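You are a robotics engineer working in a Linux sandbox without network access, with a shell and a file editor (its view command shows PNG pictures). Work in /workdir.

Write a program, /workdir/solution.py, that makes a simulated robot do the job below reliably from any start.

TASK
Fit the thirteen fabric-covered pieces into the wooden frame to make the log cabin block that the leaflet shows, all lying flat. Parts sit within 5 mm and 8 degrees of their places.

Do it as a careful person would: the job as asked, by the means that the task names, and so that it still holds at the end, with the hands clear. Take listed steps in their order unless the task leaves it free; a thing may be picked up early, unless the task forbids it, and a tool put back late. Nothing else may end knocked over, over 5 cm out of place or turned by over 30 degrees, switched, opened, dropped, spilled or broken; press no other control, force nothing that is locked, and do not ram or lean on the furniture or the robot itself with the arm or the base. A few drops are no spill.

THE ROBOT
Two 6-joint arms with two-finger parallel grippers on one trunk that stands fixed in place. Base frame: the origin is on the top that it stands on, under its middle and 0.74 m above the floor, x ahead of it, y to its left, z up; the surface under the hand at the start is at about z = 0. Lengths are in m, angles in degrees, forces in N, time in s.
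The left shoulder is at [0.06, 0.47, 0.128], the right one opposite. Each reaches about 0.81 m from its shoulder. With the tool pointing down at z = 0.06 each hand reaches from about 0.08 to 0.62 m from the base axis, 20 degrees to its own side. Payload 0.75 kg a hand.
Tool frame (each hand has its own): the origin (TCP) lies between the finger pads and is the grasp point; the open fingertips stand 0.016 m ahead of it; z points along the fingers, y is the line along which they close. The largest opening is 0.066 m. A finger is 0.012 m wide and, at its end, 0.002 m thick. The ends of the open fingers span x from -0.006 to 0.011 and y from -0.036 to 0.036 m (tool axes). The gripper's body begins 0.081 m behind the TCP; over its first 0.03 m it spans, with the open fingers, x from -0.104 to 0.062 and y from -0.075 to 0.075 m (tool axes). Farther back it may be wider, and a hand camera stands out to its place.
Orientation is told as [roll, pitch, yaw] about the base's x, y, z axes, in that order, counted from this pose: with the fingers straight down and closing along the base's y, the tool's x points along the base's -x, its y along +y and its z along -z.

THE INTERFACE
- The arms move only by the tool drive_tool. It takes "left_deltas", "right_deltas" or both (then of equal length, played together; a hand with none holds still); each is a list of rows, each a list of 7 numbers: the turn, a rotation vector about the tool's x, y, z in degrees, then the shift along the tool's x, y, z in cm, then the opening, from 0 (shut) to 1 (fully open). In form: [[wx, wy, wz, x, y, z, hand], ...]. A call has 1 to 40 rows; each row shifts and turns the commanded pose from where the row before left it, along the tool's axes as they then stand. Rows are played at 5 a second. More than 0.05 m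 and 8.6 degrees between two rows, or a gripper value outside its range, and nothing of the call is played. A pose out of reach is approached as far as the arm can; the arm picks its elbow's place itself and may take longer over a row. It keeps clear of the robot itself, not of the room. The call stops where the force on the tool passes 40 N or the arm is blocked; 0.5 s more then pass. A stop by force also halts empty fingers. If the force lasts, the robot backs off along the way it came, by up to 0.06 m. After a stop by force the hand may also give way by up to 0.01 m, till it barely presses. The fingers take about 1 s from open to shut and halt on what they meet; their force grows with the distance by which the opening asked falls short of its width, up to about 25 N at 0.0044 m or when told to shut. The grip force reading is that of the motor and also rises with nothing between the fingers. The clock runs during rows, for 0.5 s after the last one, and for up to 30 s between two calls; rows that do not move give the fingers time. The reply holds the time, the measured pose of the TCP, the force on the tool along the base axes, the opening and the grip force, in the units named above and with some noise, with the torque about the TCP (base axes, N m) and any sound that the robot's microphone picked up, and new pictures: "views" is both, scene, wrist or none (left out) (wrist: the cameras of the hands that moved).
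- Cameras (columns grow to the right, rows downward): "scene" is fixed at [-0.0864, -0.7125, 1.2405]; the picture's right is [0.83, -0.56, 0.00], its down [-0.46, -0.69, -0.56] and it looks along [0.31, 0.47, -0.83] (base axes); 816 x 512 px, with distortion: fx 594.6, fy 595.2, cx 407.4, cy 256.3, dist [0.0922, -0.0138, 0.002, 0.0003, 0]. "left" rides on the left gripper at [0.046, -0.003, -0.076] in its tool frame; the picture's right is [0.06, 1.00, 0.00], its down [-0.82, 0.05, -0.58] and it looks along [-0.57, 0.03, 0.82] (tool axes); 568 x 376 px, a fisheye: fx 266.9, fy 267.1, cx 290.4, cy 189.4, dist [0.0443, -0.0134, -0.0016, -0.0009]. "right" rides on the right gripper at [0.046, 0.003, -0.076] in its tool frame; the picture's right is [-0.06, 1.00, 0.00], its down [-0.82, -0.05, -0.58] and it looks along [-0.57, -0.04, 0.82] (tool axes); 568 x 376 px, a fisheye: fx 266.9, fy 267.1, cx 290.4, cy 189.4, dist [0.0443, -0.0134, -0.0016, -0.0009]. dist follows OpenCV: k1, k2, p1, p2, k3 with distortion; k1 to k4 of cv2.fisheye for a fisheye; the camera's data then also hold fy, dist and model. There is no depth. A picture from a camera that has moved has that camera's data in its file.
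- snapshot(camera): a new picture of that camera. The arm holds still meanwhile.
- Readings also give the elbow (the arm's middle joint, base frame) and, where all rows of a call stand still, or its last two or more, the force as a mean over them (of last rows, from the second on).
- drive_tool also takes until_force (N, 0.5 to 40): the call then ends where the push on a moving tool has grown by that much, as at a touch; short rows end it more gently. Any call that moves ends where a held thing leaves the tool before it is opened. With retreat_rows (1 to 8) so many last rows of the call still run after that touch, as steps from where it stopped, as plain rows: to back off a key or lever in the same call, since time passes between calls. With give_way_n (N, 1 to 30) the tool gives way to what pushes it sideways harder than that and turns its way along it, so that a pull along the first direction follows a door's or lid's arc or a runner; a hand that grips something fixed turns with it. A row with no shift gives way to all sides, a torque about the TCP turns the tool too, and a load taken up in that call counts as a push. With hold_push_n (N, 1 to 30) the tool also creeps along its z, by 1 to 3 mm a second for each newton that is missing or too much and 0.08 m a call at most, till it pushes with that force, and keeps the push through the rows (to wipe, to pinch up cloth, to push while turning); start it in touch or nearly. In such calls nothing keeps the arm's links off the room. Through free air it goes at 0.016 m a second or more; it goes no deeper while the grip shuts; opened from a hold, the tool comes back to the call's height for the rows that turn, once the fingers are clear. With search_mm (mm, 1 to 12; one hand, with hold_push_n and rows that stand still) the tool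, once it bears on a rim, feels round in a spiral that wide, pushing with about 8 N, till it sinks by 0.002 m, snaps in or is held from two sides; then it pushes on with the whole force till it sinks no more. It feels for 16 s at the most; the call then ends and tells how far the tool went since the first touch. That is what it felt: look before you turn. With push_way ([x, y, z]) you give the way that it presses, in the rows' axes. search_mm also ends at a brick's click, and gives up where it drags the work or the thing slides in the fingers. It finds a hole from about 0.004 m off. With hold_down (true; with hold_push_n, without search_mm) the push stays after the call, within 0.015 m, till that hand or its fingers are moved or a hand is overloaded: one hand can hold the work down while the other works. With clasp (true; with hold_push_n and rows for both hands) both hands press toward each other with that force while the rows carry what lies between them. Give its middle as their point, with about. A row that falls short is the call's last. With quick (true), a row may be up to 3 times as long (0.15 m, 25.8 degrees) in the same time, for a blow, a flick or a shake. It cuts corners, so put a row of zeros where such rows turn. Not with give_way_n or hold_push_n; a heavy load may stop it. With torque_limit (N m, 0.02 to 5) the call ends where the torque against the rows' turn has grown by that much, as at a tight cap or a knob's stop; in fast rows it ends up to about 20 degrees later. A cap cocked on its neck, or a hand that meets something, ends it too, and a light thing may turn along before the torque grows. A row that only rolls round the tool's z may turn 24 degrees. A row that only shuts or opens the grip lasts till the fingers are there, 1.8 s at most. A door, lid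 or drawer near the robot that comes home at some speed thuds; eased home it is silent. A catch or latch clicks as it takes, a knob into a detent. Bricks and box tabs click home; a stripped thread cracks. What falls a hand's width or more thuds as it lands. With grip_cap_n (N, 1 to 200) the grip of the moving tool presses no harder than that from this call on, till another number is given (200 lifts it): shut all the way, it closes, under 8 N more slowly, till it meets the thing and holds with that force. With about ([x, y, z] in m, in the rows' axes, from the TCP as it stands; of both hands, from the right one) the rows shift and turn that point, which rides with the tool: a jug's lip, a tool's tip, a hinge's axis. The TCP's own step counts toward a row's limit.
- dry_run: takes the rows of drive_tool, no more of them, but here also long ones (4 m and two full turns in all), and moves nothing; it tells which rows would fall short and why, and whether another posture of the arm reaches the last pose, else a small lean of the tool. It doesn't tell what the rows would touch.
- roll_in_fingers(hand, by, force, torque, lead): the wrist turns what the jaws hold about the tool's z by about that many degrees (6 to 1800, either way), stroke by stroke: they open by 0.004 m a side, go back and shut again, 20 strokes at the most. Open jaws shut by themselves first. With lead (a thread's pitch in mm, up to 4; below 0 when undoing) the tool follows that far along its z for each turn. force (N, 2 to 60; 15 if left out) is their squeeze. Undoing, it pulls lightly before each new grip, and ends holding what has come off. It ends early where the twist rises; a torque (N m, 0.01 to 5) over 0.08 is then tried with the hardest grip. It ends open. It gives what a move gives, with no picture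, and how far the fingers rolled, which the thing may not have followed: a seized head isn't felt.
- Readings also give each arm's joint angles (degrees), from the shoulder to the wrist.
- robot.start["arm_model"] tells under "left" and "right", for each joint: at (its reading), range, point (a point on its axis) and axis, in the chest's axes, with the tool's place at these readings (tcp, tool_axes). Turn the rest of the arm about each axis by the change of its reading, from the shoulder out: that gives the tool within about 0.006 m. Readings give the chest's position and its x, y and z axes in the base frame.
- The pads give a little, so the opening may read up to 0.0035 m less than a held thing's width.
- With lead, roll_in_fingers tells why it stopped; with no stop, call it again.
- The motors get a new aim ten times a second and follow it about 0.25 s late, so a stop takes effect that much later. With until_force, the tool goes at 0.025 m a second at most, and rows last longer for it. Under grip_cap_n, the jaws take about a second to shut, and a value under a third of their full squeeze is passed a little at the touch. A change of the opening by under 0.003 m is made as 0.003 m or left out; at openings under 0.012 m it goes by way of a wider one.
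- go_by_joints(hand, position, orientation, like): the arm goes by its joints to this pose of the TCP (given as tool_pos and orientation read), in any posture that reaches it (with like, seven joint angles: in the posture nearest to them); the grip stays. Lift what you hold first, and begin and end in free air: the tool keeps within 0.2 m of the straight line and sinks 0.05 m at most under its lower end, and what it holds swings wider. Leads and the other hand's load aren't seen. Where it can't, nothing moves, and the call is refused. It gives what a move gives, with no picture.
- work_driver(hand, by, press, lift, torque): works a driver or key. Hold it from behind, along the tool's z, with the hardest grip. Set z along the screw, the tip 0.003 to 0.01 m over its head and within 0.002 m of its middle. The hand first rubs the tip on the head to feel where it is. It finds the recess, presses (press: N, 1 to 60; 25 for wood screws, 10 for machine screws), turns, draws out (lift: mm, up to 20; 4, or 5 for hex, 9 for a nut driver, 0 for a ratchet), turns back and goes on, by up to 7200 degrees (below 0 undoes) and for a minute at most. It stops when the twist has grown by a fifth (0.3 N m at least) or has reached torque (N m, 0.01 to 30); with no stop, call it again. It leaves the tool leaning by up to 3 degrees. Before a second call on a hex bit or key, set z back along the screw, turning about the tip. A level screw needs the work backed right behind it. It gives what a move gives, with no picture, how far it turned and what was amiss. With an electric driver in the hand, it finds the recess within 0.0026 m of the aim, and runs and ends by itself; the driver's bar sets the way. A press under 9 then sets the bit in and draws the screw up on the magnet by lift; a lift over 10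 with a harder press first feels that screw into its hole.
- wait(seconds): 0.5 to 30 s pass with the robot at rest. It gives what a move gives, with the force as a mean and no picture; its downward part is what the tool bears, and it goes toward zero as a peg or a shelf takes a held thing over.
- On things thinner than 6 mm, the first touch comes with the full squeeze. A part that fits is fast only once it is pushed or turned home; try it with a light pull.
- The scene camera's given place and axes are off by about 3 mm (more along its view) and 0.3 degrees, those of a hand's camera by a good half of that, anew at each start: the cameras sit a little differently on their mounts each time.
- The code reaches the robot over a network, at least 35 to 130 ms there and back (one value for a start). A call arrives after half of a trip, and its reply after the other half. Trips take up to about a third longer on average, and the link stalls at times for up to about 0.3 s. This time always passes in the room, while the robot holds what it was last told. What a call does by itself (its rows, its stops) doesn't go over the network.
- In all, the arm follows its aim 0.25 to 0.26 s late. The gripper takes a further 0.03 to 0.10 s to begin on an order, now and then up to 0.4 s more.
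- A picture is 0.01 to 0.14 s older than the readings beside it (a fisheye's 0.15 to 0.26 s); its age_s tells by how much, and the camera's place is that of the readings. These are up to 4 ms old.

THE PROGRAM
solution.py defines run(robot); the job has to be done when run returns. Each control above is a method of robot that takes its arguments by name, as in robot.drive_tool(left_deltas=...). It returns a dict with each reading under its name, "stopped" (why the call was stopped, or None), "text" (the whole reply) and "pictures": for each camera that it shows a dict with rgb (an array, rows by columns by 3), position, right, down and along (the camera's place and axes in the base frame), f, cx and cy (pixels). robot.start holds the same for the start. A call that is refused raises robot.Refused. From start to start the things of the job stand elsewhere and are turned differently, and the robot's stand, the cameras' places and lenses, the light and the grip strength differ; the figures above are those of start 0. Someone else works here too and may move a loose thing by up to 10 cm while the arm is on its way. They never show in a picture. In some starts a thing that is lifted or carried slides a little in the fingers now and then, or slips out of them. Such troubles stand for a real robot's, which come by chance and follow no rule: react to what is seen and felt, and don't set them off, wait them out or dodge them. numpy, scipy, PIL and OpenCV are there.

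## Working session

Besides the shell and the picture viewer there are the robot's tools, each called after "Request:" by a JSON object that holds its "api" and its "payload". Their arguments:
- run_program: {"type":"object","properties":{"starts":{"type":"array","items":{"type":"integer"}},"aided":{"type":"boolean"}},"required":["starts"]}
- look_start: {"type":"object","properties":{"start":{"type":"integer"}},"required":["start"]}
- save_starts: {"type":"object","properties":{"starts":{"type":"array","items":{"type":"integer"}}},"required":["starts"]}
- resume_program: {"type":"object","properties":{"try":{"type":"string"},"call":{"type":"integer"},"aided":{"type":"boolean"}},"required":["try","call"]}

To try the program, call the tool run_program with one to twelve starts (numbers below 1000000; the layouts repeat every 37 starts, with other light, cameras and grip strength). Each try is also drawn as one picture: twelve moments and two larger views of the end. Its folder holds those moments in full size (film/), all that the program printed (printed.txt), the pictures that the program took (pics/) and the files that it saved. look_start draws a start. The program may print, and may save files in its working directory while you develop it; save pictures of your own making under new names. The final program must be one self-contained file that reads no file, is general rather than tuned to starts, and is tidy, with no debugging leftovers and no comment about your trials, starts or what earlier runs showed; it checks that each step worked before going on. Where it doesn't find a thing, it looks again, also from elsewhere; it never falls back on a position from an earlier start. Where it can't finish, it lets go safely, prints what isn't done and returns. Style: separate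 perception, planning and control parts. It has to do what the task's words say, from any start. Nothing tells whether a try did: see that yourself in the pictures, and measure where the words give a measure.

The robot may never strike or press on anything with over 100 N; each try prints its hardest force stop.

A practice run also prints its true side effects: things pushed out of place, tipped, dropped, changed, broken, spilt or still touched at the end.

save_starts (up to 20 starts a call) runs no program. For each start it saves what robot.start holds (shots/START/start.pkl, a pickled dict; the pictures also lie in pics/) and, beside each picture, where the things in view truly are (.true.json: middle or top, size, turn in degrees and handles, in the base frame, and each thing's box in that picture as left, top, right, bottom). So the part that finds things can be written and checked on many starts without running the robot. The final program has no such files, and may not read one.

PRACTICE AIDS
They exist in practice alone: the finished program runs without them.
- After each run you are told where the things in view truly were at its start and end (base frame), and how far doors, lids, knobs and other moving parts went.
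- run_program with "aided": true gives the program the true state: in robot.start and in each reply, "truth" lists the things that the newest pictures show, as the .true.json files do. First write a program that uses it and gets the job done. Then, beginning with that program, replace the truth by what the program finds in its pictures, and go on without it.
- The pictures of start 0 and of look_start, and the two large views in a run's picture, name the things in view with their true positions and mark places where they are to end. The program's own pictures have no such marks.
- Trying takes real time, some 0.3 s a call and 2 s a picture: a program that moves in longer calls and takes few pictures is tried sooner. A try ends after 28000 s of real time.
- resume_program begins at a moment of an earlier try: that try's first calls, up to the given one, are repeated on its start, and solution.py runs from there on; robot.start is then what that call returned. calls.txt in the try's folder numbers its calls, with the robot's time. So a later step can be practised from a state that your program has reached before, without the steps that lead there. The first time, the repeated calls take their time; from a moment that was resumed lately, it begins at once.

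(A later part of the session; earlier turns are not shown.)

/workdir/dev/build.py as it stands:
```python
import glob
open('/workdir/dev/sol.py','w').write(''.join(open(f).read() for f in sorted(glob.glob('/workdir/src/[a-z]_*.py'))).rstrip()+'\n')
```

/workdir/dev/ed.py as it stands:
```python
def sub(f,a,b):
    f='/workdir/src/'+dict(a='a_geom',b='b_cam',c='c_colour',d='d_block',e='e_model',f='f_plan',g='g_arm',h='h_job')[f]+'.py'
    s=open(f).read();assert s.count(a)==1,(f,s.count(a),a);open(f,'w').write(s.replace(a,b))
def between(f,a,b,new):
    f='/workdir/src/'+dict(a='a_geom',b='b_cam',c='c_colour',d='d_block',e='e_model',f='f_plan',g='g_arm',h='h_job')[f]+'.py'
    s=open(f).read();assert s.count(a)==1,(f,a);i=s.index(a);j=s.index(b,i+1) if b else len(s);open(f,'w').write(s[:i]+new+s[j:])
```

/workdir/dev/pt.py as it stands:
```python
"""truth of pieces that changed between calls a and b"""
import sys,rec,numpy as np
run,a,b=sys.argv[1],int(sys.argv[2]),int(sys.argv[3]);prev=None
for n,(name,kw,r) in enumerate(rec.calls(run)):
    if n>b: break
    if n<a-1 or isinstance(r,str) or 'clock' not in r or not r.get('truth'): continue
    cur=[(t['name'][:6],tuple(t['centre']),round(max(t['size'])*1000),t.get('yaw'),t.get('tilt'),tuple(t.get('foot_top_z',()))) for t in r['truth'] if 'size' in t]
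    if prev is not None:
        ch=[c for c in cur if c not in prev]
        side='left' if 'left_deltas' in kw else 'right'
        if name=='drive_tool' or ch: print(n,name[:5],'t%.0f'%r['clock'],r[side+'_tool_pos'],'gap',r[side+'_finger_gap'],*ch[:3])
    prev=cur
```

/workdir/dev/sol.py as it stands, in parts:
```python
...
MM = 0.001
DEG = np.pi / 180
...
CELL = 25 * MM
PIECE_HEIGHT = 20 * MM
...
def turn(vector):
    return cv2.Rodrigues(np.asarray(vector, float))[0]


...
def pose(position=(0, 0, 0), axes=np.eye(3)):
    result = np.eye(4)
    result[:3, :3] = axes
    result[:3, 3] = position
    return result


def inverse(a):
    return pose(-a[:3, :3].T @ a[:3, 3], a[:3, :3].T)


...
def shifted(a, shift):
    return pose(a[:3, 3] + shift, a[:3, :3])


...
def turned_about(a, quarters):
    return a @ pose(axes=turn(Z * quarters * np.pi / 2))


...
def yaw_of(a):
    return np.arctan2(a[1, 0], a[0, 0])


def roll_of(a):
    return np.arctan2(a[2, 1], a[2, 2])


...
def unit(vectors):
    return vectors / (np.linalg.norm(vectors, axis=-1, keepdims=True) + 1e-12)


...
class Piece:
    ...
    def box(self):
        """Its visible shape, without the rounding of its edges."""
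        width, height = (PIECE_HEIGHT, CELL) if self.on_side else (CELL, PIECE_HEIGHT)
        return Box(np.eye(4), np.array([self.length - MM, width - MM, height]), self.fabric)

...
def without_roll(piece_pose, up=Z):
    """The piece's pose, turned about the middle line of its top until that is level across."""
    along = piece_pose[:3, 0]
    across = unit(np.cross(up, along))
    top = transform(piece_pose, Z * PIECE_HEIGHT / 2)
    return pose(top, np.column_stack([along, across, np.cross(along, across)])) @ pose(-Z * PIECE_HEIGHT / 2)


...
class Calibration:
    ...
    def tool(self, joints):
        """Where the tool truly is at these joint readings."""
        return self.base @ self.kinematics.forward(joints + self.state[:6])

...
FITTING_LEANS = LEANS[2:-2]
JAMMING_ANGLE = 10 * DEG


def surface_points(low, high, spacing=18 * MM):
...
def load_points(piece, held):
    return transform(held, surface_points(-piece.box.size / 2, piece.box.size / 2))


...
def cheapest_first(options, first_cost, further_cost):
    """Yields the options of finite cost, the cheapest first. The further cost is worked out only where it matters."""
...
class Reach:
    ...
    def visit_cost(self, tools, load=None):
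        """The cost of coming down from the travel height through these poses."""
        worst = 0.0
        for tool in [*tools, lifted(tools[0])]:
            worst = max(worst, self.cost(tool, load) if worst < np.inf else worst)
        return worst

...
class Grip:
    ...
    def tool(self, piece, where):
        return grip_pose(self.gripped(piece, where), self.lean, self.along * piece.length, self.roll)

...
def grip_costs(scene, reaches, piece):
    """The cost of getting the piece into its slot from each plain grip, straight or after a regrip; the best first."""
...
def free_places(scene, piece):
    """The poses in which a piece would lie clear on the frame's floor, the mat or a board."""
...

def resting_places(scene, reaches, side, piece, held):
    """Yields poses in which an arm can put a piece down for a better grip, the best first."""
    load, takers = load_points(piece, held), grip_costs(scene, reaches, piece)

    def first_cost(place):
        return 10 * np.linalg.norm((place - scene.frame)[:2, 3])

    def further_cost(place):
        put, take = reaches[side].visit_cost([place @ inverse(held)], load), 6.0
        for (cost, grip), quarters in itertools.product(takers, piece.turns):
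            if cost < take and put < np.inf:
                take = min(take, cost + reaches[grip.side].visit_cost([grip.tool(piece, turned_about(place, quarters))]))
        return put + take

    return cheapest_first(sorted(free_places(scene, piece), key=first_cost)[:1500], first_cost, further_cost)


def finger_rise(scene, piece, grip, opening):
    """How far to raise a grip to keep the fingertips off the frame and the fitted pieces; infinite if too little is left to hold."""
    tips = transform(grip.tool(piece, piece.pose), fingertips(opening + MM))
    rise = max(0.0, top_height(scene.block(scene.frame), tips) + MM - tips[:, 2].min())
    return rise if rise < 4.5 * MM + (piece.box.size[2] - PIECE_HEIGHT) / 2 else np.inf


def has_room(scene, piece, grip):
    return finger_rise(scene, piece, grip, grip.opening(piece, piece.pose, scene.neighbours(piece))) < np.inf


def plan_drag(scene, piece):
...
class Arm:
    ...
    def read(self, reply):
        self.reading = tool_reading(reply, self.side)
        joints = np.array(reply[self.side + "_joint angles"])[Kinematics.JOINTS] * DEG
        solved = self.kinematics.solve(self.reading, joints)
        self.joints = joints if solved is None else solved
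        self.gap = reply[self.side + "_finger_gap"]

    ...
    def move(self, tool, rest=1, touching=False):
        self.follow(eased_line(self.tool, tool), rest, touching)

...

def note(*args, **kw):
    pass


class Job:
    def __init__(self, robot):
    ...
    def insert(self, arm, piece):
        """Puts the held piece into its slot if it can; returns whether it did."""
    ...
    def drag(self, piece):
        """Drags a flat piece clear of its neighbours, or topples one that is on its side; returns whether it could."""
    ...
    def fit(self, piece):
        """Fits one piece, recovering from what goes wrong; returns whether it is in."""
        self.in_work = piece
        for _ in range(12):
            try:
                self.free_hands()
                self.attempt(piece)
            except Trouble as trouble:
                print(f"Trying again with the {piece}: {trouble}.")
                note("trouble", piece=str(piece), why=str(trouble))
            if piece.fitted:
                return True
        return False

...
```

```bash
cd /workdir; diff v/sol_018.py dev/sol.py | head -220; grep -v "candidate\| step \| frame " runs/018_start28/notes.txt | cut -c1-170 | sed -n 10,75p
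```

```text
1071d1070
< TOPPLING_ROLL = 46 * DEG
1354c1353
<     size, places = (piece.length + 12 * MM, CELL + (100 if piece.on_side else 26) * MM), []
---
>     size, places = (piece.length + 12 * MM, CELL + (70 if piece.on_side else 26) * MM), []
1359c1358
<         places += [flat_pose(x, y, height + PIECE_HEIGHT / 2, yaw + half) for x, y, _ in spots[free] for half in (0, np.pi)]
---
>         places += [flat_pose(x, y, height + piece.box.size[2] / 2, yaw + half) for x, y, _ in spots[free] for half in (0, np.pi)]
1364,1367c1363
<     """Yields poses in which an arm can put a piece down for a better grip, the best first.
< 
<     A piece that is on its side is best put down on an edge, rolled so far that it topples flat.
<     """
---
>     """Yields poses in which an arm can put a piece down for a better grip, the best first."""
1370,1373d1365
<     def rolled(place, roll):
<         rise = (PIECE_HEIGHT * abs(np.sin(roll)) + CELL * np.cos(roll) - PIECE_HEIGHT) / 2 + MM
<         return place @ pose(Z * rise, turn(X * roll))
< 
1375c1367
<         return 10 * np.linalg.norm((place - scene.frame)[:2, 3]) - 8 * abs(roll_of(place))
---
>         return 10 * np.linalg.norm((place - scene.frame)[:2, 3])
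1380c1372
<             if cost < take and put < np.inf and not piece.on_side:
---
>             if cost < take and put < np.inf:
1384,1387c1376
<     places = sorted(free_places(scene, piece), key=first_cost)[:1500]
<     if piece.on_side:
<         places = [rolled(place, way * TOPPLING_ROLL) for place in places for way in (1, -1, 0)]
<     return cheapest_first(places, first_cost, further_cost)
---
>     return cheapest_first(sorted(free_places(scene, piece), key=first_cost)[:1500], first_cost, further_cost)
1397,1398c1386,1394
< def clearing_shift(scene, piece):
<     """The short, free shift that leaves most room for the fingers beside a piece; None if none leaves enough."""
---
> def has_room(scene, piece, grip):
>     return finger_rise(scene, piece, grip, grip.opening(piece, piece.pose, scene.neighbours(piece))) < np.inf
> 
> 
> def plan_drag(scene, piece):
>     """Where to press on a piece and how to drag it, so that the fingers have most room beside it; None if there is no way.
> 
>     A flat piece is held back from its leading edge and slides. One on its side is pressed near that edge and topples.
>     """
1400,1401c1396,1397
<     body = load_points(piece, piece.pose)
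<     tips = [transform(grip_pose(turned_about(without_roll(piece.pose), quarters)), fingertips(CELL)) for quarters in piece.turns]
---
>     level, body = without_roll(piece.pose), load_points(piece, piece.pose)
>     tips = [transform(grip_pose(turned_about(level, quarters)), fingertips(CELL)) for quarters in piece.turns]
1408c1404
<         return min(max(room(points + shift) for points in tips), 15 * MM) - np.linalg.norm(shift) / 8 if free else 0
---
>         return min(max(room(points + shift) for points in tips), 15 * MM) - np.linalg.norm(shift) / 10 if free else 0
1410,1412c1406,1409
<     ways = [turn(Z * (yaw_of(piece.pose) + angle)) @ X for angle in np.arange(0, 360, 45) * DEG]
<     best = max((way * distance * MM for way in ways for distance in (12, 18, 25, 35)), key=worth)
<     return best if worth(best) > 4 * MM else None
---
>     angles, distances, lead = ((90, 270), (26,), 6) if piece.on_side else (range(0, 360, 45), (12, 18, 25, 35), -3)
>     shift = max((turn(Z * (yaw_of(level) + angle * DEG)) @ X * distance * MM for angle in angles for distance in distances), key=worth)
>     spot = shifted(level, unit(shift) * lead * MM + Z * ((piece.box.size[2] - PIECE_HEIGHT) / 2 + 2.5 * MM))
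>     return (spot, shift) if worth(shift) > 4 * MM else None
1626,1629d1622
< class Cramped(Trouble):
<     """A piece lies too near the frame or the fitted pieces to be gripped."""
< 
< 
1722c1715
<             raise Cramped("there is no room for the fingers beside it")
---
>             raise Trouble("there is no room for the fingers beside it")
1780,1782d1772
<             if piece.on_side:
<                 piece.on_side = False
<                 arm.move(arm.tool @ pose(-Z * 25 * MM), rest=0)
1877c1867,1869
<                 arm.follow(slow_line(above, tool) + slow_line(tool, end), touching=True)
---
>                 arm.follow(slow_line(above, tool), touching=True)
>                 if drag.any():
>                     arm.slide(tool, end, unit(drag), within=2 * MM, most=8 * MM)
1879c1871
<                 arm.move(at_height(end, TRAVEL_HEIGHT))
---
>                 arm.move(at_height(arm.tool, TRAVEL_HEIGHT))
1889,1894c1881,1888
<     def drag_clear(self, piece):
<         shift = clearing_shift(self.scene, piece)
<         note("drag", shift=shift)
<         if shift is None or not self.press(without_roll(piece.pose), shift):
<             raise Trouble("it can be neither gripped nor dragged clear")
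<         piece.pose = shifted(piece.pose, shift)
---
>     def drag(self, piece):
>         """Drags a flat piece clear of its neighbours, or topples one that is on its side; returns whether it could."""
>         plan = plan_drag(self.scene, piece)
>         note("drag", shift=plan and np.round(plan[1] / MM), side=piece.on_side)
>         if plan is None or not self.press(*plan):
>             return False
>         piece.pose, piece.on_side = shifted(piece.pose, plan[1] * 0.9), False
>         return True
1905,1908c1899,1901
<             try:
<                 self.grasp(arm, piece, grip)
<             except Cramped:
<                 return self.drag_clear(piece)
---
>             if (piece.on_side or not has_room(scene, piece, grip)) and self.drag(piece):
>                 return
>             self.grasp(arm, piece, grip)
52 t1478 same piece=pink 5-cell piece likeness=0.96
52 t1478 home q0.99 n99 g11 [-0.3 -0.1 -0.1|-0.09 -0.16 -0.07] c0.80 l0.98
52 t1478 same piece=purple 5-cell piece likeness=0.92
52 t1478 home q0.88 n88 g11 [-0.2 -1.5  2.9| 0.49 -4.87 -2.41] c0.88 l0.97
52 t1478 home q0.93 n43 g11 [ 0.0 -0.1 -0.1|-0.97  0.48 -0.09] c0.88 l0.94
52 t1478 same piece=purple 4-cell piece likeness=0.97
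52 t1478 home q0.98 n11 g11 [ 0.5 -0.7 -0.4|-0.23 -0.19 -0.80] c0.78 l0.96
52 t1478 same piece=yellow 4-cell piece likeness=0.99
52 t1478 home q0.92 n42 g11 [ 0.0  0.4  0.1| 0.36 -0.26 -1.26] c0.92 l0.96
52 t1478 same piece=yellow 3-cell piece likeness=0.98
52 t1478 home q0.97 n13 g11 [ 0.6 -0.8 -0.1| 0.24 -0.00 -0.04] c0.97 l0.99
52 t1478 same piece=teal 3-cell piece likeness=0.97
52 t1478 home q0.95 n44 g11 [ 0.8 -1.6 -0.7|-0.30  0.04  0.06] c0.98 l0.96
52 t1478 same piece=teal 2-cell piece likeness=0.99
52 t1478 home q0.94 n9 g11 [ 0.3 -1.2 -0.4|-0.06  0.16 -0.36] c0.96 l0.98
52 t1478 same piece=white 2-cell piece likeness=0.07
52 t1478 same piece=white 1-cell piece likeness=0.98
52 t1478 home q0.96 n14 g11 [-2.8 -1.2 -0.4|-0.08 -0.07 -1.14] c1.00 l0.99
52 t1478 same piece=red 1-cell piece likeness=0.98
52 t1478 home q0.52 n5 g11 [ 0.3 -1.4 -0.6|-0.27 -0.01  2.02] c0.99 l0.98
54 t1492 plan white 2-cell piece right direct 0 lean 0 along 0.00 twist 0 roll 0
57 t1495 piece q0.97 n48 g11 [-0.6  2.2  1.8|-1.30  0.31 -2.20] c0.98 l0.95
60 t1499 near q0.87 n0 g1 [ 0.0  0.2 -0.0| 0.00 -0.00 -0.07]
62 t1502 shut gap=0.0189
64 t1503 held q0.74 n0 g1 [ 0.0  0.2 -0.3|-0.01 -0.24 -0.22] hand [-0.5  0.2 25.5| 0.01 -0.25  0.22]
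69 t1517 put down [ 0.3 -0.7 -0.2|-0.19  0.02 -0.08] at=[ 356. -204.   23.]
74 t1526 plan white 2-cell piece right direct 1 lean 0 along 0.00 twist 0 roll 0
77 t1528 piece q0.69 n61 g11 [-0.1 -19.9  2.2|-10.04 -1.43  0.02] c1.00 l0.87
80 t1532 near q0.90 n0 g1 [-0.1  0.3  0.0|-0.00 -0.00 -0.06]
82 t1535 shut gap=0.0196
84 t1537 held q0.82 n0 g1 [-0.1 -0.1 -0.6| 0.08  1.60 -0.37] hand [-0.9 -0.1 18.7|-0.08  1.37  0.37]
89 t1550 put down [ 0.2  0.6  0.2|-0.15  0.03  0.38] at=[ 356. -204.   23.]
94 t1559 plan white 2-cell piece right direct 1 lean 0 along 0.00 twist 0 roll 0
97 t1561 piece q0.69 n57 g11 [ 0.4 -18.9  0.5|-13.47  1.02 -0.56] c0.99 l0.87
100 t1566 near q0.88 n0 g1 [ 0.2  0.3  0.0| 0.00 -0.00 -0.04]
102 t1568 shut gap=0.0204
104 t1570 held q0.78 n0 g1 [ 0.0  0.1 -0.7|-0.01  0.35 -0.57] hand [-0.1  0.1 18.1| 0.01 -0.00  0.57]
109 t1582 put down [-0.2 -1.4  0.1|-0.13  0.29 -0.13] at=[ 356. -204.   23.]
114 t1591 plan white 2-cell piece right direct 1 lean 0 along 0.00 twist 0 roll 0
117 t1593 piece q0.51 n46 g11 [-0.5 -13.0  3.2|14.47 -2.63  3.26] c0.98 l0.95
121 t1600 near q0.78 n0 g1 [-0.5 -1.2 -0.0|-0.00 -0.00 -0.46]
125 t1605 shut gap=0.0196
126 t1607 trouble piece=white 2-cell piece why=it is another way up than it seemed
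132 t1622 put down [ 0.3 -0.4  0.3|-0.16 -0.10  0.04] at=[ 356. -204.   23.]
137 t1631 plan white 2-cell piece right direct 1 lean 0 along 0.00 twist 0 roll 0
140 t1633 piece q0.85 n86 g11 [-0.1 -6.2 -2.5|-0.10 -0.20 -0.64] c0.91 l0.97
142 t1635 near q0.96 n0 g1 [-0.1  0.1  0.0| 0.00 -0.00  0.06]
144 t1638 shut gap=0.0237
146 t1640 held q0.94 n0 g1 [ 1.3  0.3 -1.2| 0.01 -1.00  0.04] hand [-0.1  0.3 19.1|-0.01 -0.77 -0.04]
149 t1643 held q0.89 n0 g1 [ 0.0 -0.0 -0.2|-0.03  0.08  0.11] hand [-0.2  0.2 19.3| 0.03 -0.69 -0.15]
151 t1645 held q1.00 n0 g1 [-0.2  0.0  0.2| 0.03  0.10 -0.02] hand [-0.0  0.3 19.1|-0.03 -0.58 -0.13]
165 t1665 held q0.91 n0 g1 [-0.2  0.0  0.3| 0.03  0.38 -0.09] hand [ 0.2  0.3 18.8|-0.04 -0.21 -0.05]
165 t1665 inside misfit=[1.4 9.1 9.1] rims=[np.float64(0.03), np.float64(0.03), np.float64(0.03), np.float64(0.03)]
172 t1672 home q0.69 n6 g11 [ 0.5  0.7 -0.8| 0.48  0.36 -1.02] c0.91 l0.97
172 t1672 result piece=white 2-cell piece misfit=[ 1.1 -0.9 -0.6]
188 t1706 same piece=blue 7-cell piece likeness=0.93
188 t1706 home q1.00 n201 g11 [-0.7 -0.1  0.0| 0.74 -0.40 -0.17] c0.97 l0.98
188 t1706 same piece=blue 6-cell piece likeness=0.98
188 t1706 home q1.00 n74 g11 [-0.0 -0.2  0.1| 0.17  0.09 -0.14] c0.00 l0.97
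188 t1706 home q1.00 n97 g11 [-0.3 -0.1  0.4| 0.25  0.39 -0.21] c0.98 l0.98
188 t1706 same piece=pink 6-cell piece likeness=0.98
188 t1706 home q0.99 n39 g11 [ 0.2  0.3 -0.1|-0.29 -0.03 -0.04] c0.87 l0.98
188 t1706 same piece=pink 5-cell piece likeness=0.96
188 t1706 home q0.95 n172 g11 [ 0.8 -0.5 -0.9| 0.08 -0.06  0.02] c0.83 l0.98
188 t1706 same piece=purple 5-cell piece likeness=0.92
188 t1706 home q0.88 n91 g11 [-0.3 -0.6  3.3| 0.81 -5.41 -4.05] c0.90 l0.97
```

```bash
cd /workdir; for d in runs/01[4567]_*; do echo "$d: $(cat $d/said.txt 2>/dev/null | sed 's/Trying again with the //' | cut -c1-90 | tr '\n' '|' | cut -c1-330)"; done
```

```text
runs/014_start37: blue 6-cell piece: it is not where it was expected.|blue 6-cell piece: it sits askew in the fingers.|red 1-cell piece: fell short.|red 1-cell piece: no clear way to park an arm.|red 1-cell piece: no clear way to park an arm.|red 1-cell piece: no clear way to park an arm.|red 1-cell piece: no clear way to park an arm.|red 1-cell 
runs/014_start39: yellow 4-cell piece: no arm reaches it.|yellow 4-cell piece: no arm reaches it.|yellow 4-cell piece: no arm reaches it.|yellow 4-cell piece: no arm reaches it.|yellow 4-cell piece: no arm reaches it.|yellow 4-cell piece: no arm reaches it.|yellow 4-cell piece: no arm reaches it.|yellow 4-cell piece: no arm reaches it.|yellow 4-c
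runs/014_start42: white 1-cell piece: it does not sit in the fingers as it should.|red 1-cell piece: it needs another grip.|red 1-cell piece: the fingers did not shut on its sides.|white 1-cell piece: the fingers did not shut on its sides.|red 1-cell piece: the fingers did not shut on its sides.|
runs/014_start43: blue 7-cell piece: it needs another grip.|purple 4-cell piece: it sits askew in the fingers.|red 1-cell piece: the fingers did not shut on its sides.|red 1-cell piece: it is not where it was expected.|teal 2-cell piece: the fingers did not shut on its sides.|teal 2-cell piece: the fingers did not shut on its sides.|teal 2-cell p
runs/014_start50: white 2-cell piece: the fingers did not shut on its sides.|white 2-cell piece: it is not where it was expected.|white 1-cell piece: it needs another grip.|yellow 3-cell piece: the fingers did not shut on its sides.|
runs/014_start56: blue 6-cell piece: it sits askew in the fingers.|white 1-cell piece: the frame is not where it was.|red 1-cell piece: the fingers did not shut on its sides.|red 1-cell piece: it needs another grip.|red 1-cell piece: it needs another grip.|red 1-cell piece: the fingers did not shut on its sides.|red 1-cell piece: the fingers did 
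runs/014_start59: blue 7-cell piece: it needs another grip.|blue 7-cell piece: it sits askew in the fingers.|red 1-cell piece: it needs another grip.|red 1-cell piece: it is not where it was expected.|red 1-cell piece: the fingers did not shut on its sides.|yellow 3-cell piece: the fingers did not shut on its sides.|yellow 3-cell piece: the finge
runs/014_start62: yellow 3-cell piece: the fingers did not shut on its sides.|yellow 3-cell piece: the fingers did not shut on its sides.|yellow 3-cell piece: the fingers did not shut on its sides.|yellow 3-cell piece: the fingers did not shut on its sides.|yellow 3-cell piece: the fingers did not shut on its sides.|yellow 3-cell piece: the finge
runs/014_start67: purple 5-cell piece: the fingers did not shut on its sides.|purple 5-cell piece: the fingers did not shut on its sides.|purple 4-cell piece: the fingers did not shut on its sides.|purple 4-cell piece: the fingers did not shut on its sides.|purple 4-cell piece: the fingers did not shut on its sides.|purple 4-cell piece: the finge
runs/014_start72: blue 7-cell piece: stopped in row 4 (left hand): the force on the tool passed its limit at|blue 7-cell piece: it is not where it was expected.|yellow 3-cell piece: it sits askew in the fingers.|
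runs/015_start39: blue 6-cell piece: it no longer lies under the hand.|blue 6-cell piece: it is not where it was expected.|yellow 4-cell piece: it sits askew in the fingers.|
runs/015_start40: 
runs/015_start41: blue 7-cell piece: it no longer lies under the hand.|blue 7-cell piece: it is not where it was expected.|blue 7-cell piece: it sits askew in the fingers.|blue 7-cell piece: the frame is not where it was.|red 1-cell piece: it needs another grip.|
runs/015_start44: blue 7-cell piece: it no longer lies under the hand.|blue 7-cell piece: it is not where it was expected.|
runs/015_start45: 
runs/015_start59: blue 7-cell piece: it sits askew in the fingers.|purple 4-cell piece: stopped in row 7 (right hand): the held thing left the tool; the comm|purple 4-cell piece: stopped in row 10 (right hand): the held thing left the tool; the com|
runs/016_start11: 
runs/016_start12: teal 3-cell piece: it no longer lies under the hand.|teal 3-cell piece: it is not where it was expected.|white 1-cell piece: it needs another grip.|white 1-cell piece: it needs another grip.|
runs/016_start14: blue 6-cell piece: it is not where it was expected.|
runs/016_start16: 
runs/016_start17: blue 7-cell piece: it no longer lies under the hand.|blue 7-cell piece: it is not where it was expected.|
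runs/016_start18: blue 6-cell piece: it is not where it was expected.|teal 2-cell piece: it needs another grip.|teal 2-cell piece: it is not where it was expected.|red 1-cell piece: it needs another grip.|
runs/016_start21: 
runs/016_start23: 
runs/016_start24: yellow 4-cell piece: it sits askew in the fingers.|
runs/016_start41: red 1-cell piece: it needs another grip.|
runs/017_start26: blue 7-cell piece: injected slip.|blue 6-cell piece: it is not where it was expected.|pink 6-cell piece: injected slip.|purple 5-cell piece: injected slip.|yellow 4-cell piece: injected slip.|yellow 3-cell piece: injected slip.|red 1-cell piece: it needs another grip.|
runs/017_start27: blue 7-cell piece: it needs another grip.|blue 6-cell piece: injected slip.|pink 6-cell piece: injected slip.|pink 5-cell piece: injected slip.|teal 2-cell piece: injected slip.|teal 2-cell piece: it needs another grip.|teal 2-cell piece: injected slip.|teal 2-cell piece: there is no room for the fingers beside it.|teal 2-cell p
runs/017_start28: blue 6-cell piece: injected slip.|pink 6-cell piece: injected slip.|pink 6-cell piece: injected slip.|yellow 3-cell piece: injected slip.|teal 3-cell piece: injected slip.|
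runs/017_start29: blue 6-cell piece: injected slip.|yellow 4-cell piece: injected slip.|yellow 4-cell piece: it sits askew in the fingers.|white 1-cell piece: injected slip.|
runs/017_start31: blue 6-cell piece: injected slip.|blue 6-cell piece: injected slip.|pink 6-cell piece: injected slip.|teal 3-cell piece: injected slip.|
runs/017_start32: blue 7-cell piece: it needs another grip.|blue 7-cell piece: injected slip.|pink 6-cell piece: injected slip.|pink 6-cell piece: injected slip.|pink 6-cell piece: injected slip.|pink 5-cell piece: injected slip.|
```

```bash
cd /workdir/dev; python3 pt.py 018_start28 64 140 | grep -v "snap" | cut -c1-170 | head -70; sed -n 1768,1790p ../v/sol_018.py
```

```text
66 drive t1514 [0.3499, -0.2236, 0.085] gap 0.0189 ('short ', (0.366, -0.214, 0.069), 50, 94.0, 44, (0.053, 0.085))
67 drive t1515 [0.3499, -0.2242, 0.0617] gap 0.0189 ('short ', (0.366, -0.215, 0.045), 50, 94.0, 44, (0.029, 0.061))
68 drive t1516 [0.351, -0.2238, 0.0439] gap 0.0189 ('short ', (0.367, -0.214, 0.027), 50, 94.0, 44, (0.011, 0.043))
69 drive t1517 [0.3514, -0.2236, 0.0405] gap 0.0189 ('short ', (0.367, -0.214, 0.024), 50, 94.0, 44, (0.008, 0.04))
70 drive t1518 [0.3507, -0.224, 0.039] gap 0.0311 ('short ', (0.377, -0.213, 0.018), 50, 94.0, 90, (0.006, 0.031))
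71 drive t1520 [0.3333, -0.2249, 0.0575] gap 0.0311
72 drive t1521 [0.332, -0.2254, 0.0805] gap 0.0311 ('small ', (0.34, 0.235, 0.003), 260, -90.0, 0, (0.0, 0.006))
74 drive t1526 [0.3184, -0.2177, 0.0967] gap 0.0659
76 drive t1528 [0.3581, -0.2164, 0.0828] gap 0.0659 ('log ca', (0.616, -0.045, 0.133), 420, -97.0, 0, (0.0, 0.265))
78 drive t1531 [0.3761, -0.2181, 0.0583] gap 0.0359
79 drive t1532 [0.3751, -0.2171, 0.0567] gap 0.0359
81 drive t1534 [0.3741, -0.2177, 0.0401] gap 0.0359
82 drive t1535 [0.3741, -0.2183, 0.0384] gap 0.0196 ('short ', (0.376, -0.213, 0.018), 50, 94.0, 90, (0.006, 0.031))
83 drive t1537 [0.373, -0.2169, 0.0827] gap 0.0196 ('short ', (0.375, -0.212, 0.063), 50, 94.0, 90, (0.05, 0.075))
86 drive t1546 [0.3569, -0.2242, 0.0809] gap 0.0196 ('short ', (0.368, -0.214, 0.068), 50, 94.0, 53, (0.052, 0.083))
87 drive t1547 [0.3557, -0.2245, 0.0581] gap 0.0196 ('short ', (0.367, -0.215, 0.044), 50, 94.0, 53, (0.028, 0.06))
88 drive t1549 [0.357, -0.2239, 0.0397] gap 0.0196 ('short ', (0.368, -0.214, 0.026), 50, 94.0, 53, (0.01, 0.042))
89 drive t1550 [0.357, -0.2229, 0.0365] gap 0.0196 ('short ', (0.368, -0.213, 0.022), 50, 95.0, 53, (0.006, 0.038))
90 drive t1551 [0.3569, -0.2241, 0.0357] gap 0.0307 ('short ', (0.376, -0.212, 0.018), 50, 95.0, 90, (0.006, 0.031))
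91 drive t1552 [0.3402, -0.2256, 0.0545] gap 0.0307
92 drive t1554 [0.3391, -0.2249, 0.083] gap 0.0307
94 drive t1559 [0.32, -0.219, 0.097] gap 0.0655 ('small ', (0.34, 0.235, 0.003), 260, -90.0, 0, (0.0, 0.006))
96 drive t1561 [0.3596, -0.2152, 0.0833] gap 0.0655 ('log ca', (0.616, -0.045, 0.133), 420, -97.0, 0, (0.0, 0.265))
98 drive t1564 [0.3744, -0.218, 0.0572] gap 0.0355
99 drive t1566 [0.3738, -0.2168, 0.0555] gap 0.0355
101 drive t1567 [0.3743, -0.2162, 0.0378] gap 0.0355
102 drive t1568 [0.374, -0.216, 0.0368] gap 0.0204 ('short ', (0.377, -0.212, 0.018), 50, 94.0, 89, (0.006, 0.031))
103 drive t1570 [0.3722, -0.2145, 0.0825] gap 0.0196 ('short ', (0.376, -0.21, 0.064), 50, 94.0, 86, (0.05, 0.077))
106 drive t1579 [0.3564, -0.2231, 0.0814] gap 0.0196 ('short ', (0.368, -0.214, 0.068), 50, 95.0, 53, (0.053, 0.084))
107 drive t1580 [0.3563, -0.2215, 0.0576] gap 0.0196 ('short ', (0.367, -0.212, 0.044), 50, 95.0, 53, (0.028, 0.06))
108 drive t1581 [0.3578, -0.2226, 0.0411] gap 0.0196 ('short ', (0.369, -0.213, 0.027), 50, 95.0, 52, (0.011, 0.043))
109 drive t1582 [0.3571, -0.2236, 0.0366] gap 0.0196 ('short ', (0.368, -0.214, 0.023), 50, 95.0, 53, (0.007, 0.039))
110 drive t1584 [0.3575, -0.223, 0.0353] gap 0.0307 ('short ', (0.376, -0.213, 0.018), 50, 95.0, 90, (0.006, 0.031))
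111 drive t1585 [0.3403, -0.2248, 0.054] gap 0.0307
112 drive t1587 [0.3396, -0.2235, 0.0831] gap 0.0307
114 drive t1591 [0.3197, -0.219, 0.0976] gap 0.0655 ('small ', (0.34, 0.235, 0.003), 260, -90.0, 0, (0.0, 0.006))
116 drive t1593 [0.3583, -0.2159, 0.083] gap 0.0655 ('log ca', (0.616, -0.045, 0.133), 420, -97.0, 0, (0.0, 0.265))
118 drive t1597 [0.3789, -0.2152, 0.0607] gap 0.0355
119 drive t1598 [0.378, -0.2162, 0.0595] gap 0.0355
120 drive t1600 [0.3763, -0.2153, 0.0592] gap 0.0355
122 drive t1601 [0.3773, -0.2148, 0.0429] gap 0.0355
123 drive t1603 [0.3783, -0.217, 0.0404] gap 0.0355
124 drive t1604 [0.3778, -0.2154, 0.0412] gap 0.0355
125 drive t1605 [0.3768, -0.2161, 0.042] gap 0.0196 ('short ', (0.373, -0.214, 0.018), 50, 97.0, 91, (0.006, 0.031))
126 drive t1607 [0.3769, -0.2159, 0.0841] gap 0.0196 ('short ', (0.372, -0.213, 0.06), 50, 97.0, 93, (0.047, 0.073))
127 drive t1608 [0.3771, -0.2159, 0.0846] gap 0.0196 ('short ', (0.373, -0.213, 0.061), 50, 97.0, 93, (0.048, 0.074))
129 drive t1619 [0.3567, -0.2228, 0.0822] gap 0.0196 ('short ', (0.372, -0.214, 0.069), 50, 92.0, 32, (0.053, 0.086))
130 drive t1620 [0.3569, -0.222, 0.0587] gap 0.0196 ('short ', (0.371, -0.213, 0.045), 50, 92.0, 32, (0.029, 0.061))
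131 drive t1621 [0.3568, -0.2221, 0.0402] gap 0.0196 ('short ', (0.371, -0.212, 0.027), 50, 91.0, 32, (0.011, 0.042))
132 drive t1622 [0.357, -0.2224, 0.036] gap 0.0196 ('short ', (0.371, -0.213, 0.022), 50, 92.0, 32, (0.006, 0.038))
133 drive t1624 [0.3563, -0.2224, 0.0345] gap 0.0314 ('short ', (0.367, -0.213, 0.019), 50, 91.0, 20, (0.006, 0.033))
134 drive t1625 [0.3392, -0.2236, 0.0535] gap 0.0314 ('short ', (0.365, -0.213, 0.016), 50, 94.0, 0, (0.006, 0.026))
135 drive t1626 [0.3389, -0.2234, 0.0826] gap 0.0314
137 drive t1631 [0.3194, -0.2191, 0.0967] gap 0.0659 ('small ', (0.34, 0.235, 0.003), 260, -90.0, 0, (0.0, 0.006))
139 drive t1633 [0.3582, -0.216, 0.0822] gap 0.0659 ('log ca', (0.616, -0.045, 0.133), 420, -97.0, 0, (0.0, 0.265))
        try:
            self.look_at_hand(arm, piece)
        except Trouble:
            if arm.grips:
                arm.move(shifted(grasping, Z * 4 * MM), touching=True)
                self.let_go(arm, piece)
            raise

    def let_go(self, arm, piece):
        arm.set_opening(max(arm.gap + 5 * MM, CELL + 6 * MM))
        if arm.held is not None:
            piece.pose, arm.held = without_roll(arm.tool @ arm.held), None
            if piece.on_side:
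                piece.on_side = False
                arm.move(arm.tool @ pose(-Z * 25 * MM), rest=0)
        arm.rise()

    def put_down(self, arm, piece, places=()):
        """Puts the held piece at the first of these places that the arm reaches, or else back where it was."""
        for place in itertools.chain(itertools.islice(places, 25), [piece.pose]):
            tool = place @ inverse(arm.held)
            if arm.travel(lifted(tool), load_points(piece, arm.held), [tool]):
                arm.move(shifted(tool, Z * 22 * MM), rest=0)
```

```bash
cd /workdir/dev; cat ed.py; cat > e72.py <<'E'
from ed import *
sub('f','JAMMING_ANGLE = 10 * DEG\n','JAMMING_ANGLE = 10 * DEG\nTOPPLING_ROLL = 47 * DEG\n')
sub('f','CELL + (70 if piece.on_side else 26) * MM','CELL + (100 if piece.on_side else 26) * MM')
between('f','def resting_places','def finger_rise','''def resting_places(scene, reaches, side, piece, held):
    """Yields poses in which an arm can put a piece down for a better grip, the best first.

    A piece that is on its side is best pressed down on an edge, rolled so far that it topples flat.
    """
    load, takers = load_points(piece, held), grip_costs(scene, reaches, piece)

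    def on_edge(place, roll):
        rise = (PIECE_HEIGHT * abs(np.sin(roll)) + CELL * np.cos(roll) - CELL) / 2 - 3 * MM
        return place @ pose(Z * rise, turn(X * roll))

    def first_cost(place):
        return 10 * np.linalg.norm((place - scene.frame)[:2, 3]) - 8 * abs(roll_of(place))

    def further_cost(place):
        put, take = reaches[side].visit_cost([place @ inverse(held)], load), 6.0
        for (cost, grip), quarters in itertools.product(takers, piece.turns):
            if cost < take and put < np.inf and not piece.on_side:
                take = min(take, cost + reaches[grip.side].visit_cost([grip.tool(piece, turned_about(place, quarters))]))
        return put + take

    places = sorted(free_places(scene, piece), key=first_cost)[:1500]
    if piece.on_side:
        places += [on_edge(place, way * TOPPLING_ROLL) for place in places for way in (1, -1)]
    return cheapest_first(places, first_cost, further_cost)


''')
sub('f','''    """Where to press on a piece and how to drag it, so that the fingers have most room beside it; None if there is no way.

    A flat piece is held back from its leading edge and slides. One on its side is pressed near that edge and topples.
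    """
''','''    """Where to press on a piece and how to drag it, so that the fingers have most room beside it; None if there is no way."""
''')
sub('f','''    angles, distances, lead = ((90, 270), (26,), 6) if piece.on_side else (range(0, 360, 45), (12, 18, 25, 35), -3)
    shift = max((turn(Z * (yaw_of(level) + angle * DEG)) @ X * distance * MM for angle in angles for distance in distances), key=worth)
    spot = shifted(level, unit(shift) * lead * MM + Z * ((piece.box.size[2] - PIECE_HEIGHT) / 2 + 2.5 * MM))
''','''    ways = [turn(Z * (yaw_of(level) + angle)) @ X for angle in np.arange(0, 360, 45) * DEG]
    shift = max((way * distance * MM for way in ways for distance in (12, 18, 25, 35)), key=worth)
    spot = shifted(level, -unit(shift) * 2 * MM + Z * ((piece.box.size[2] - PIECE_HEIGHT) / 2 + 2.5 * MM))
''')
sub('h','''            piece.pose, arm.held = without_roll(arm.tool @ arm.held), None
        arm.rise()
''','''            piece.pose, arm.held = without_roll(arm.tool @ arm.held), None
            if piece.on_side and abs(arm.tool[2, 1]) > 0.5:
                piece.on_side = False
                arm.move(arm.tool @ pose(-Z * 25 * MM), rest=0)
        arm.rise()
''')
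sub('h','''"""Drags a flat piece clear of its neighbours, or topples one that is on its side; returns whether it could."""''','''"""Drags a piece clear of its neighbours; returns whether it could."""''')
sub('h','piece.pose, piece.on_side = shifted(piece.pose, plan[1] * 0.9), False','piece.pose = shifted(piece.pose, plan[1] * 0.9)')
sub('h','if (piece.on_side or not has_room(scene, piece, grip)) and self.drag(piece):','if not has_room(scene, piece, grip) and self.drag(piece):')
E
python3 e72.py; python3 build.py; grep -n "on_edge\|TOPPLING" sol.py; cp sol.py ../v/sol_021.py; cat ../solution.py
```

```text
def sub(f,a,b):
    f='/workdir/src/'+dict(a='a_geom',b='b_cam',c='c_colour',d='d_block',e='e_model',f='f_plan',g='g_arm',h='h_job')[f]+'.py'
    s=open(f).read();assert s.count(a)==1,(f,s.count(a),a);open(f,'w').write(s.replace(a,b))
def between(f,a,b,new):
    f='/workdir/src/'+dict(a='a_geom',b='b_cam',c='c_colour',d='d_block',e='e_model',f='f_plan',g='g_arm',h='h_job')[f]+'.py'
    s=open(f).read();assert s.count(a)==1,(f,a);i=s.index(a);j=s.index(b,i+1) if b else len(s);open(f,'w').write(s[:i]+new+s[j:])
1072:TOPPLING_ROLL = 47 * DEG
1370:    def on_edge(place, roll):
1386:        places += [on_edge(place, way * TOPPLING_ROLL) for place in places for way in (1, -1)]
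import sys; sys.path.insert(0,'/workdir/dev'); import wrap,sol
from sol import *
def todo(job):
    job.survey(); job.build()
def run(robot):
    wrap.resume(robot,'/workdir/runs/017_start27/state697.pkl',todo)
```

Request:
{"api": "resume_program", "payload": {"try": "017_start27", "call": 697, "aided": true}}

```text
start 27: the program ran to its end; ended at 1567 s after 317 calls; force stops 0; side effects: none; picture: runs/021_start27/film.png
truly, at the start (base frame, m): block frame middle [0.314, 0.043, 0.01], turned -87.0 degrees; fabric square middle [0.277, 0.422, 0.016], turned 172.0 degrees; fabric square middle [0.459, -0.01, 0.01], turned -161.0 degrees; short fabric log middle [0.483, 0.275, 0.01], turned 25.0 degrees; short fabric log middle [0.31, -0.315, 0.016], turned -90.0 degrees; short fabric log middle [0.382, 0.282, 0.016], turned 109.0 degrees; short fabric log middle [0.364, -0.143, 0.016], turned -90.0 degrees; long fabric log middle [0.199, -0.344, 0.014], turned -144.0 degrees; long fabric log middle [0.181, -0.156, 0.013], turned -154.0 degrees; long fabric log middle [0.455, -0.191, 0.015], turned -114.0 degrees; long fabric log middle [0.344, 0.578, 0.01], turned 25.0 degrees; long fabric log middle [0.308, -0.181, 0.016], turned -90.0 degrees; long fabric log middle [0.483, 0.422, 0.013], turned 9.0 degrees; long fabric log middle [0.089, 0.263, 0.01], turned 69.0 degrees; large design board middle [0.337, -0.223, 0.003], turned -90.0 degrees; small design board middle [0.34, 0.335, 0.003], turned -90.0 degrees
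truly, at the end (base frame, m): block frame middle [0.314, 0.043, 0.01], turned -88.0 degrees; fabric square middle [0.315, 0.044, 0.02], turned 93.0 degrees; fabric square middle [0.314, 0.017, 0.02], turned -88.0 degrees; short fabric log middle [0.288, 0.029, 0.02], turned -88.0 degrees; short fabric log middle [0.3, 0.069, 0.02], turned -178.0 degrees; short fabric log middle [0.34, 0.044, 0.02], turned 92.0 degrees; short fabric log middle [0.315, -0.007, 0.02], turned -178.0 degrees; long fabric log middle [0.264, 0.028, 0.02], turned -88.0 degrees; long fabric log middle [0.3, 0.094, 0.02], turned -178.0 degrees; long fabric log middle [0.365, 0.046, 0.02], turned -88.0 degrees; long fabric log middle [0.316, -0.032, 0.02], turned -178.0 degrees; long fabric log middle [0.239, 0.028, 0.02], turned -88.0 degrees; long fabric log middle [0.298, 0.118, 0.02], turned 2.0 degrees; long fabric log middle [0.389, 0.047, 0.02], turned 92.0 degrees; small design board middle [0.34, 0.335, 0.003], turned -90.0 degrees; yellow t-shirt middle [0.521, -0.522, -0.001], its own corners (two of the hem, then the upper outer ends) [[0.289, -0.359, 0.002], [0.289, -0.692, 0.002], [0.633, -0.704, -0.087], [0.636, -0.273, 0.003]], the middle of its top edge [0.724, -0.525, 0.002], 100% lying open
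```

```bash
cd /workdir; cat runs/021_start27/said.txt; grep -v "candidate\| step \| frame \| held \| same \| home " runs/021_start27/notes.txt | cut -c1-150 | head -60
```

```text
Trying again with the white 2-cell piece: it is not where it was expected.
Trying again with the red 1-cell piece: it sits askew in the fingers.
loose
36 t1109 find leaflet q0.93 [543.  28.] 1.0
36 t1109 survey missing []
38 t1125 plan teal 2-cell piece left direct 1 lean 0 along 0.00 twist 0 roll 0
41 t1127 piece q0.93 n89 g11 [ 0.5 -2.0 -2.7| 1.22 -0.61 -0.51] c0.95 l0.97
46 t1135 near q0.97 n0 g1 [ 0.1  0.1 -0.0| 0.00  0.00 -0.02]
48 t1137 shut gap=0.019
56 t1156 put down [ 0.4 -1.1  1.1| 0.03  0.31  0.46] at=[152.  72.  13.]
61 t1164 plan teal 2-cell piece left direct 1 lean 8 along 0.00 twist 0 roll 0
64 t1166 piece q0.99 n107 g11 [-0.7 -0.5 -0.5|-3.25 -0.43  0.19] c0.96 l0.98
67 t1170 near q0.98 n0 g1 [ 0.2  0.0  0.0| 0.00 -0.00 -0.20]
69 t1172 shut gap=0.0234
87 t1194 inside misfit=[ 1.2 10.1  9.5] rims=[np.float64(0.03), np.float64(0.03), np.float64(0.03), np.float64(0.01)]
94 t1200 result piece=teal 2-cell piece misfit=[ 1.  -1.4 -1.3]
96 t1204 plan white 2-cell piece left direct 1 lean 0 along 0.00 twist 0 roll 0
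99 t1206 piece q0.57 n64 g11 [ 1.1 -4.4 -14.2|-8.41  0.05  0.05] c-0.19 l-0.02
99 t1206 trouble piece=white 2-cell piece why=it is not where it was expected
135 t1250 find leaflet q0.96 [543.  28.] 1.0
135 t1250 survey missing []
137 t1262 plan white 2-cell piece left direct 1 lean 0 along 0.00 twist 0 roll 0
140 t1263 piece q0.98 n91 g11 [ 0.9  0.1 -1.0| 2.65  0.92  1.12] c0.65 l0.94
145 t1270 near q0.95 n0 g1 [ 0.0 -0.0  0.0| 0.00  0.00  0.27]
147 t1272 shut gap=0.0234
165 t1297 inside misfit=[1.6 9.6 9.7] rims=[np.float64(0.03), np.float64(0.03), np.float64(0.03), np.float64(0.01)]
172 t1303 result piece=white 2-cell piece misfit=[ 0.6  1.2 -1.2]
176 t1318 plan white 1-cell piece right direct 1 lean -16 along 0.00 twist 0 roll 0
179 t1320 piece q0.89 n63 g11 [-0.1  0.6 -0.4| 1.72  3.89  1.94] c1.00 l0.99
184 t1327 near q0.99 n0 g1 [ 0.1  0.0  0.0|-0.00 -0.00  0.04]
187 t1331 shut gap=0.0234
206 t1356 inside misfit=[ 1.2 13.4 13.4] rims=[np.float64(0.03), np.float64(0.03), np.float64(0.03), np.float64(0.01)]
213 t1362 result piece=white 1-cell piece misfit=[0.8 0.3 0.3]
217 t1377 plan red 1-cell piece left direct 1 lean -16 along 0.00 twist 0 roll 0
220 t1379 piece q0.78 n45 g11 [ 2.5 -0.3 -2.3| 9.02  7.54 85.71] c1.00 l0.97
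223 t1389 near q0.76 n0 g1 [ 0.9  1.9  0.0|-0.00  0.00  0.94]
228 t1395 shut gap=0.025
229 t1397 trouble piece=red 1-cell piece why=it sits askew in the fingers
238 t1425 put down [-0.2 -0.8 -0.3| 0.05 -0.14 -0.12] at=[154.  21.  12.]
242 t1430 plan red 1-cell piece left direct 0 lean -16 along 0.00 twist 0 roll 0
245 t1432 piece q0.93 n69 g11 [-2.4 -1.1 -2.5| 0.16  0.52 89.04] c1.00 l0.98
248 t1437 near q0.96 n0 g1 [ 0.3  0.2  0.0|-0.00 -0.00  0.17]
250 t1439 shut gap=0.0234
257 t1454 put down [-0.8  0.1 -0.6| 0.23  0.20 -0.30] at=[156. -29.  10.]
265 t1479 plan red 1-cell piece right direct 1 lean -16 along 0.00 twist 0 roll 0
268 t1481 piece q0.85 n63 g11 [-1.0 -0.8  1.6|-0.47  1.69 -0.13] c1.00 l0.98
270 t1483 near q0.99 n0 g1 [ 0.1  0.1  0.0| 0.00 -0.00 -0.03]
272 t1486 shut gap=0.0234
292 t1514 inside misfit=[ 1.4 10.3 10. ] rims=[np.float64(0.03), np.float64(0.03), np.float64(0.03), np.float64(0.03)]
299 t1520 result piece=red 1-cell piece misfit=[ 1.  -0.4 -0.5]
```

```bash
cd /workdir; cat > dev/final.py <<'E'
"""Builds the self-contained solution.py from dev/sol.py and lists unused names."""
import re,ast,sys,collections
s=open('/workdir/dev/sol.py').read()
s=s.replace('def note(*args, **kw):\n    pass\n\n\n','')
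s=''.join(l for l in s.splitlines(True) if not re.match(r'\s*note\(.*\)\s*$',l))
assert not re.search(r'\bnote\(',s)
out=sys.argv[1] if len(sys.argv)>1 else '/workdir/solution.py'
open(out,'w').write(s)
t=ast.parse(s);loads=collections.Counter()
for n in ast.walk(t):
    if isinstance(n,ast.Name) and isinstance(n.ctx,ast.Load): loads[n.id]+=1
    if isinstance(n,ast.Attribute) and isinstance(n.ctx,ast.Load): loads[n.attr]+=1
for n in ast.walk(t):
    if isinstance(n,(ast.FunctionDef,ast.ClassDef)) and not loads[n.name] and not n.name.startswith('__') and n.name!='run': print('unused def',n.name)
    if isinstance(n,ast.Attribute) and isinstance(n.ctx,ast.Store) and not loads[n.attr]: print('unused attr',n.attr,n.lineno)
    if isinstance(n,ast.FunctionDef):
        l={m.id for m in ast.walk(n) if isinstance(m,ast.Name) and isinstance(m.ctx,ast.Load)}
        for m in ast.walk(n):
            if isinstance(m,ast.Name) and isinstance(m.ctx,ast.Store) and m.id not in l and m.id!='_': print('unused local',n.name,m.id,m.lineno)
            if isinstance(m,ast.arg) and m.arg not in l and m.arg!='self': print('unused arg',n.name,m.arg)
for n in t.body:
    if isinstance(n,ast.Assign):
        for m in ast.walk(n):
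            if isinstance(m,ast.Name) and isinstance(m.ctx,ast.Store) and not loads[m.id]: print('unused global',m.id)
print(len(s.splitlines()),'lines; longest',max(map(len,s.splitlines())))
E
python3 dev/final.py; python3 -c "import sys; sys.path.insert(0,'/workdir'); import solution"; rm -rf __pycache__; cp solution.py v/final_022.py
```

```text
1960 lines; longest 150
```

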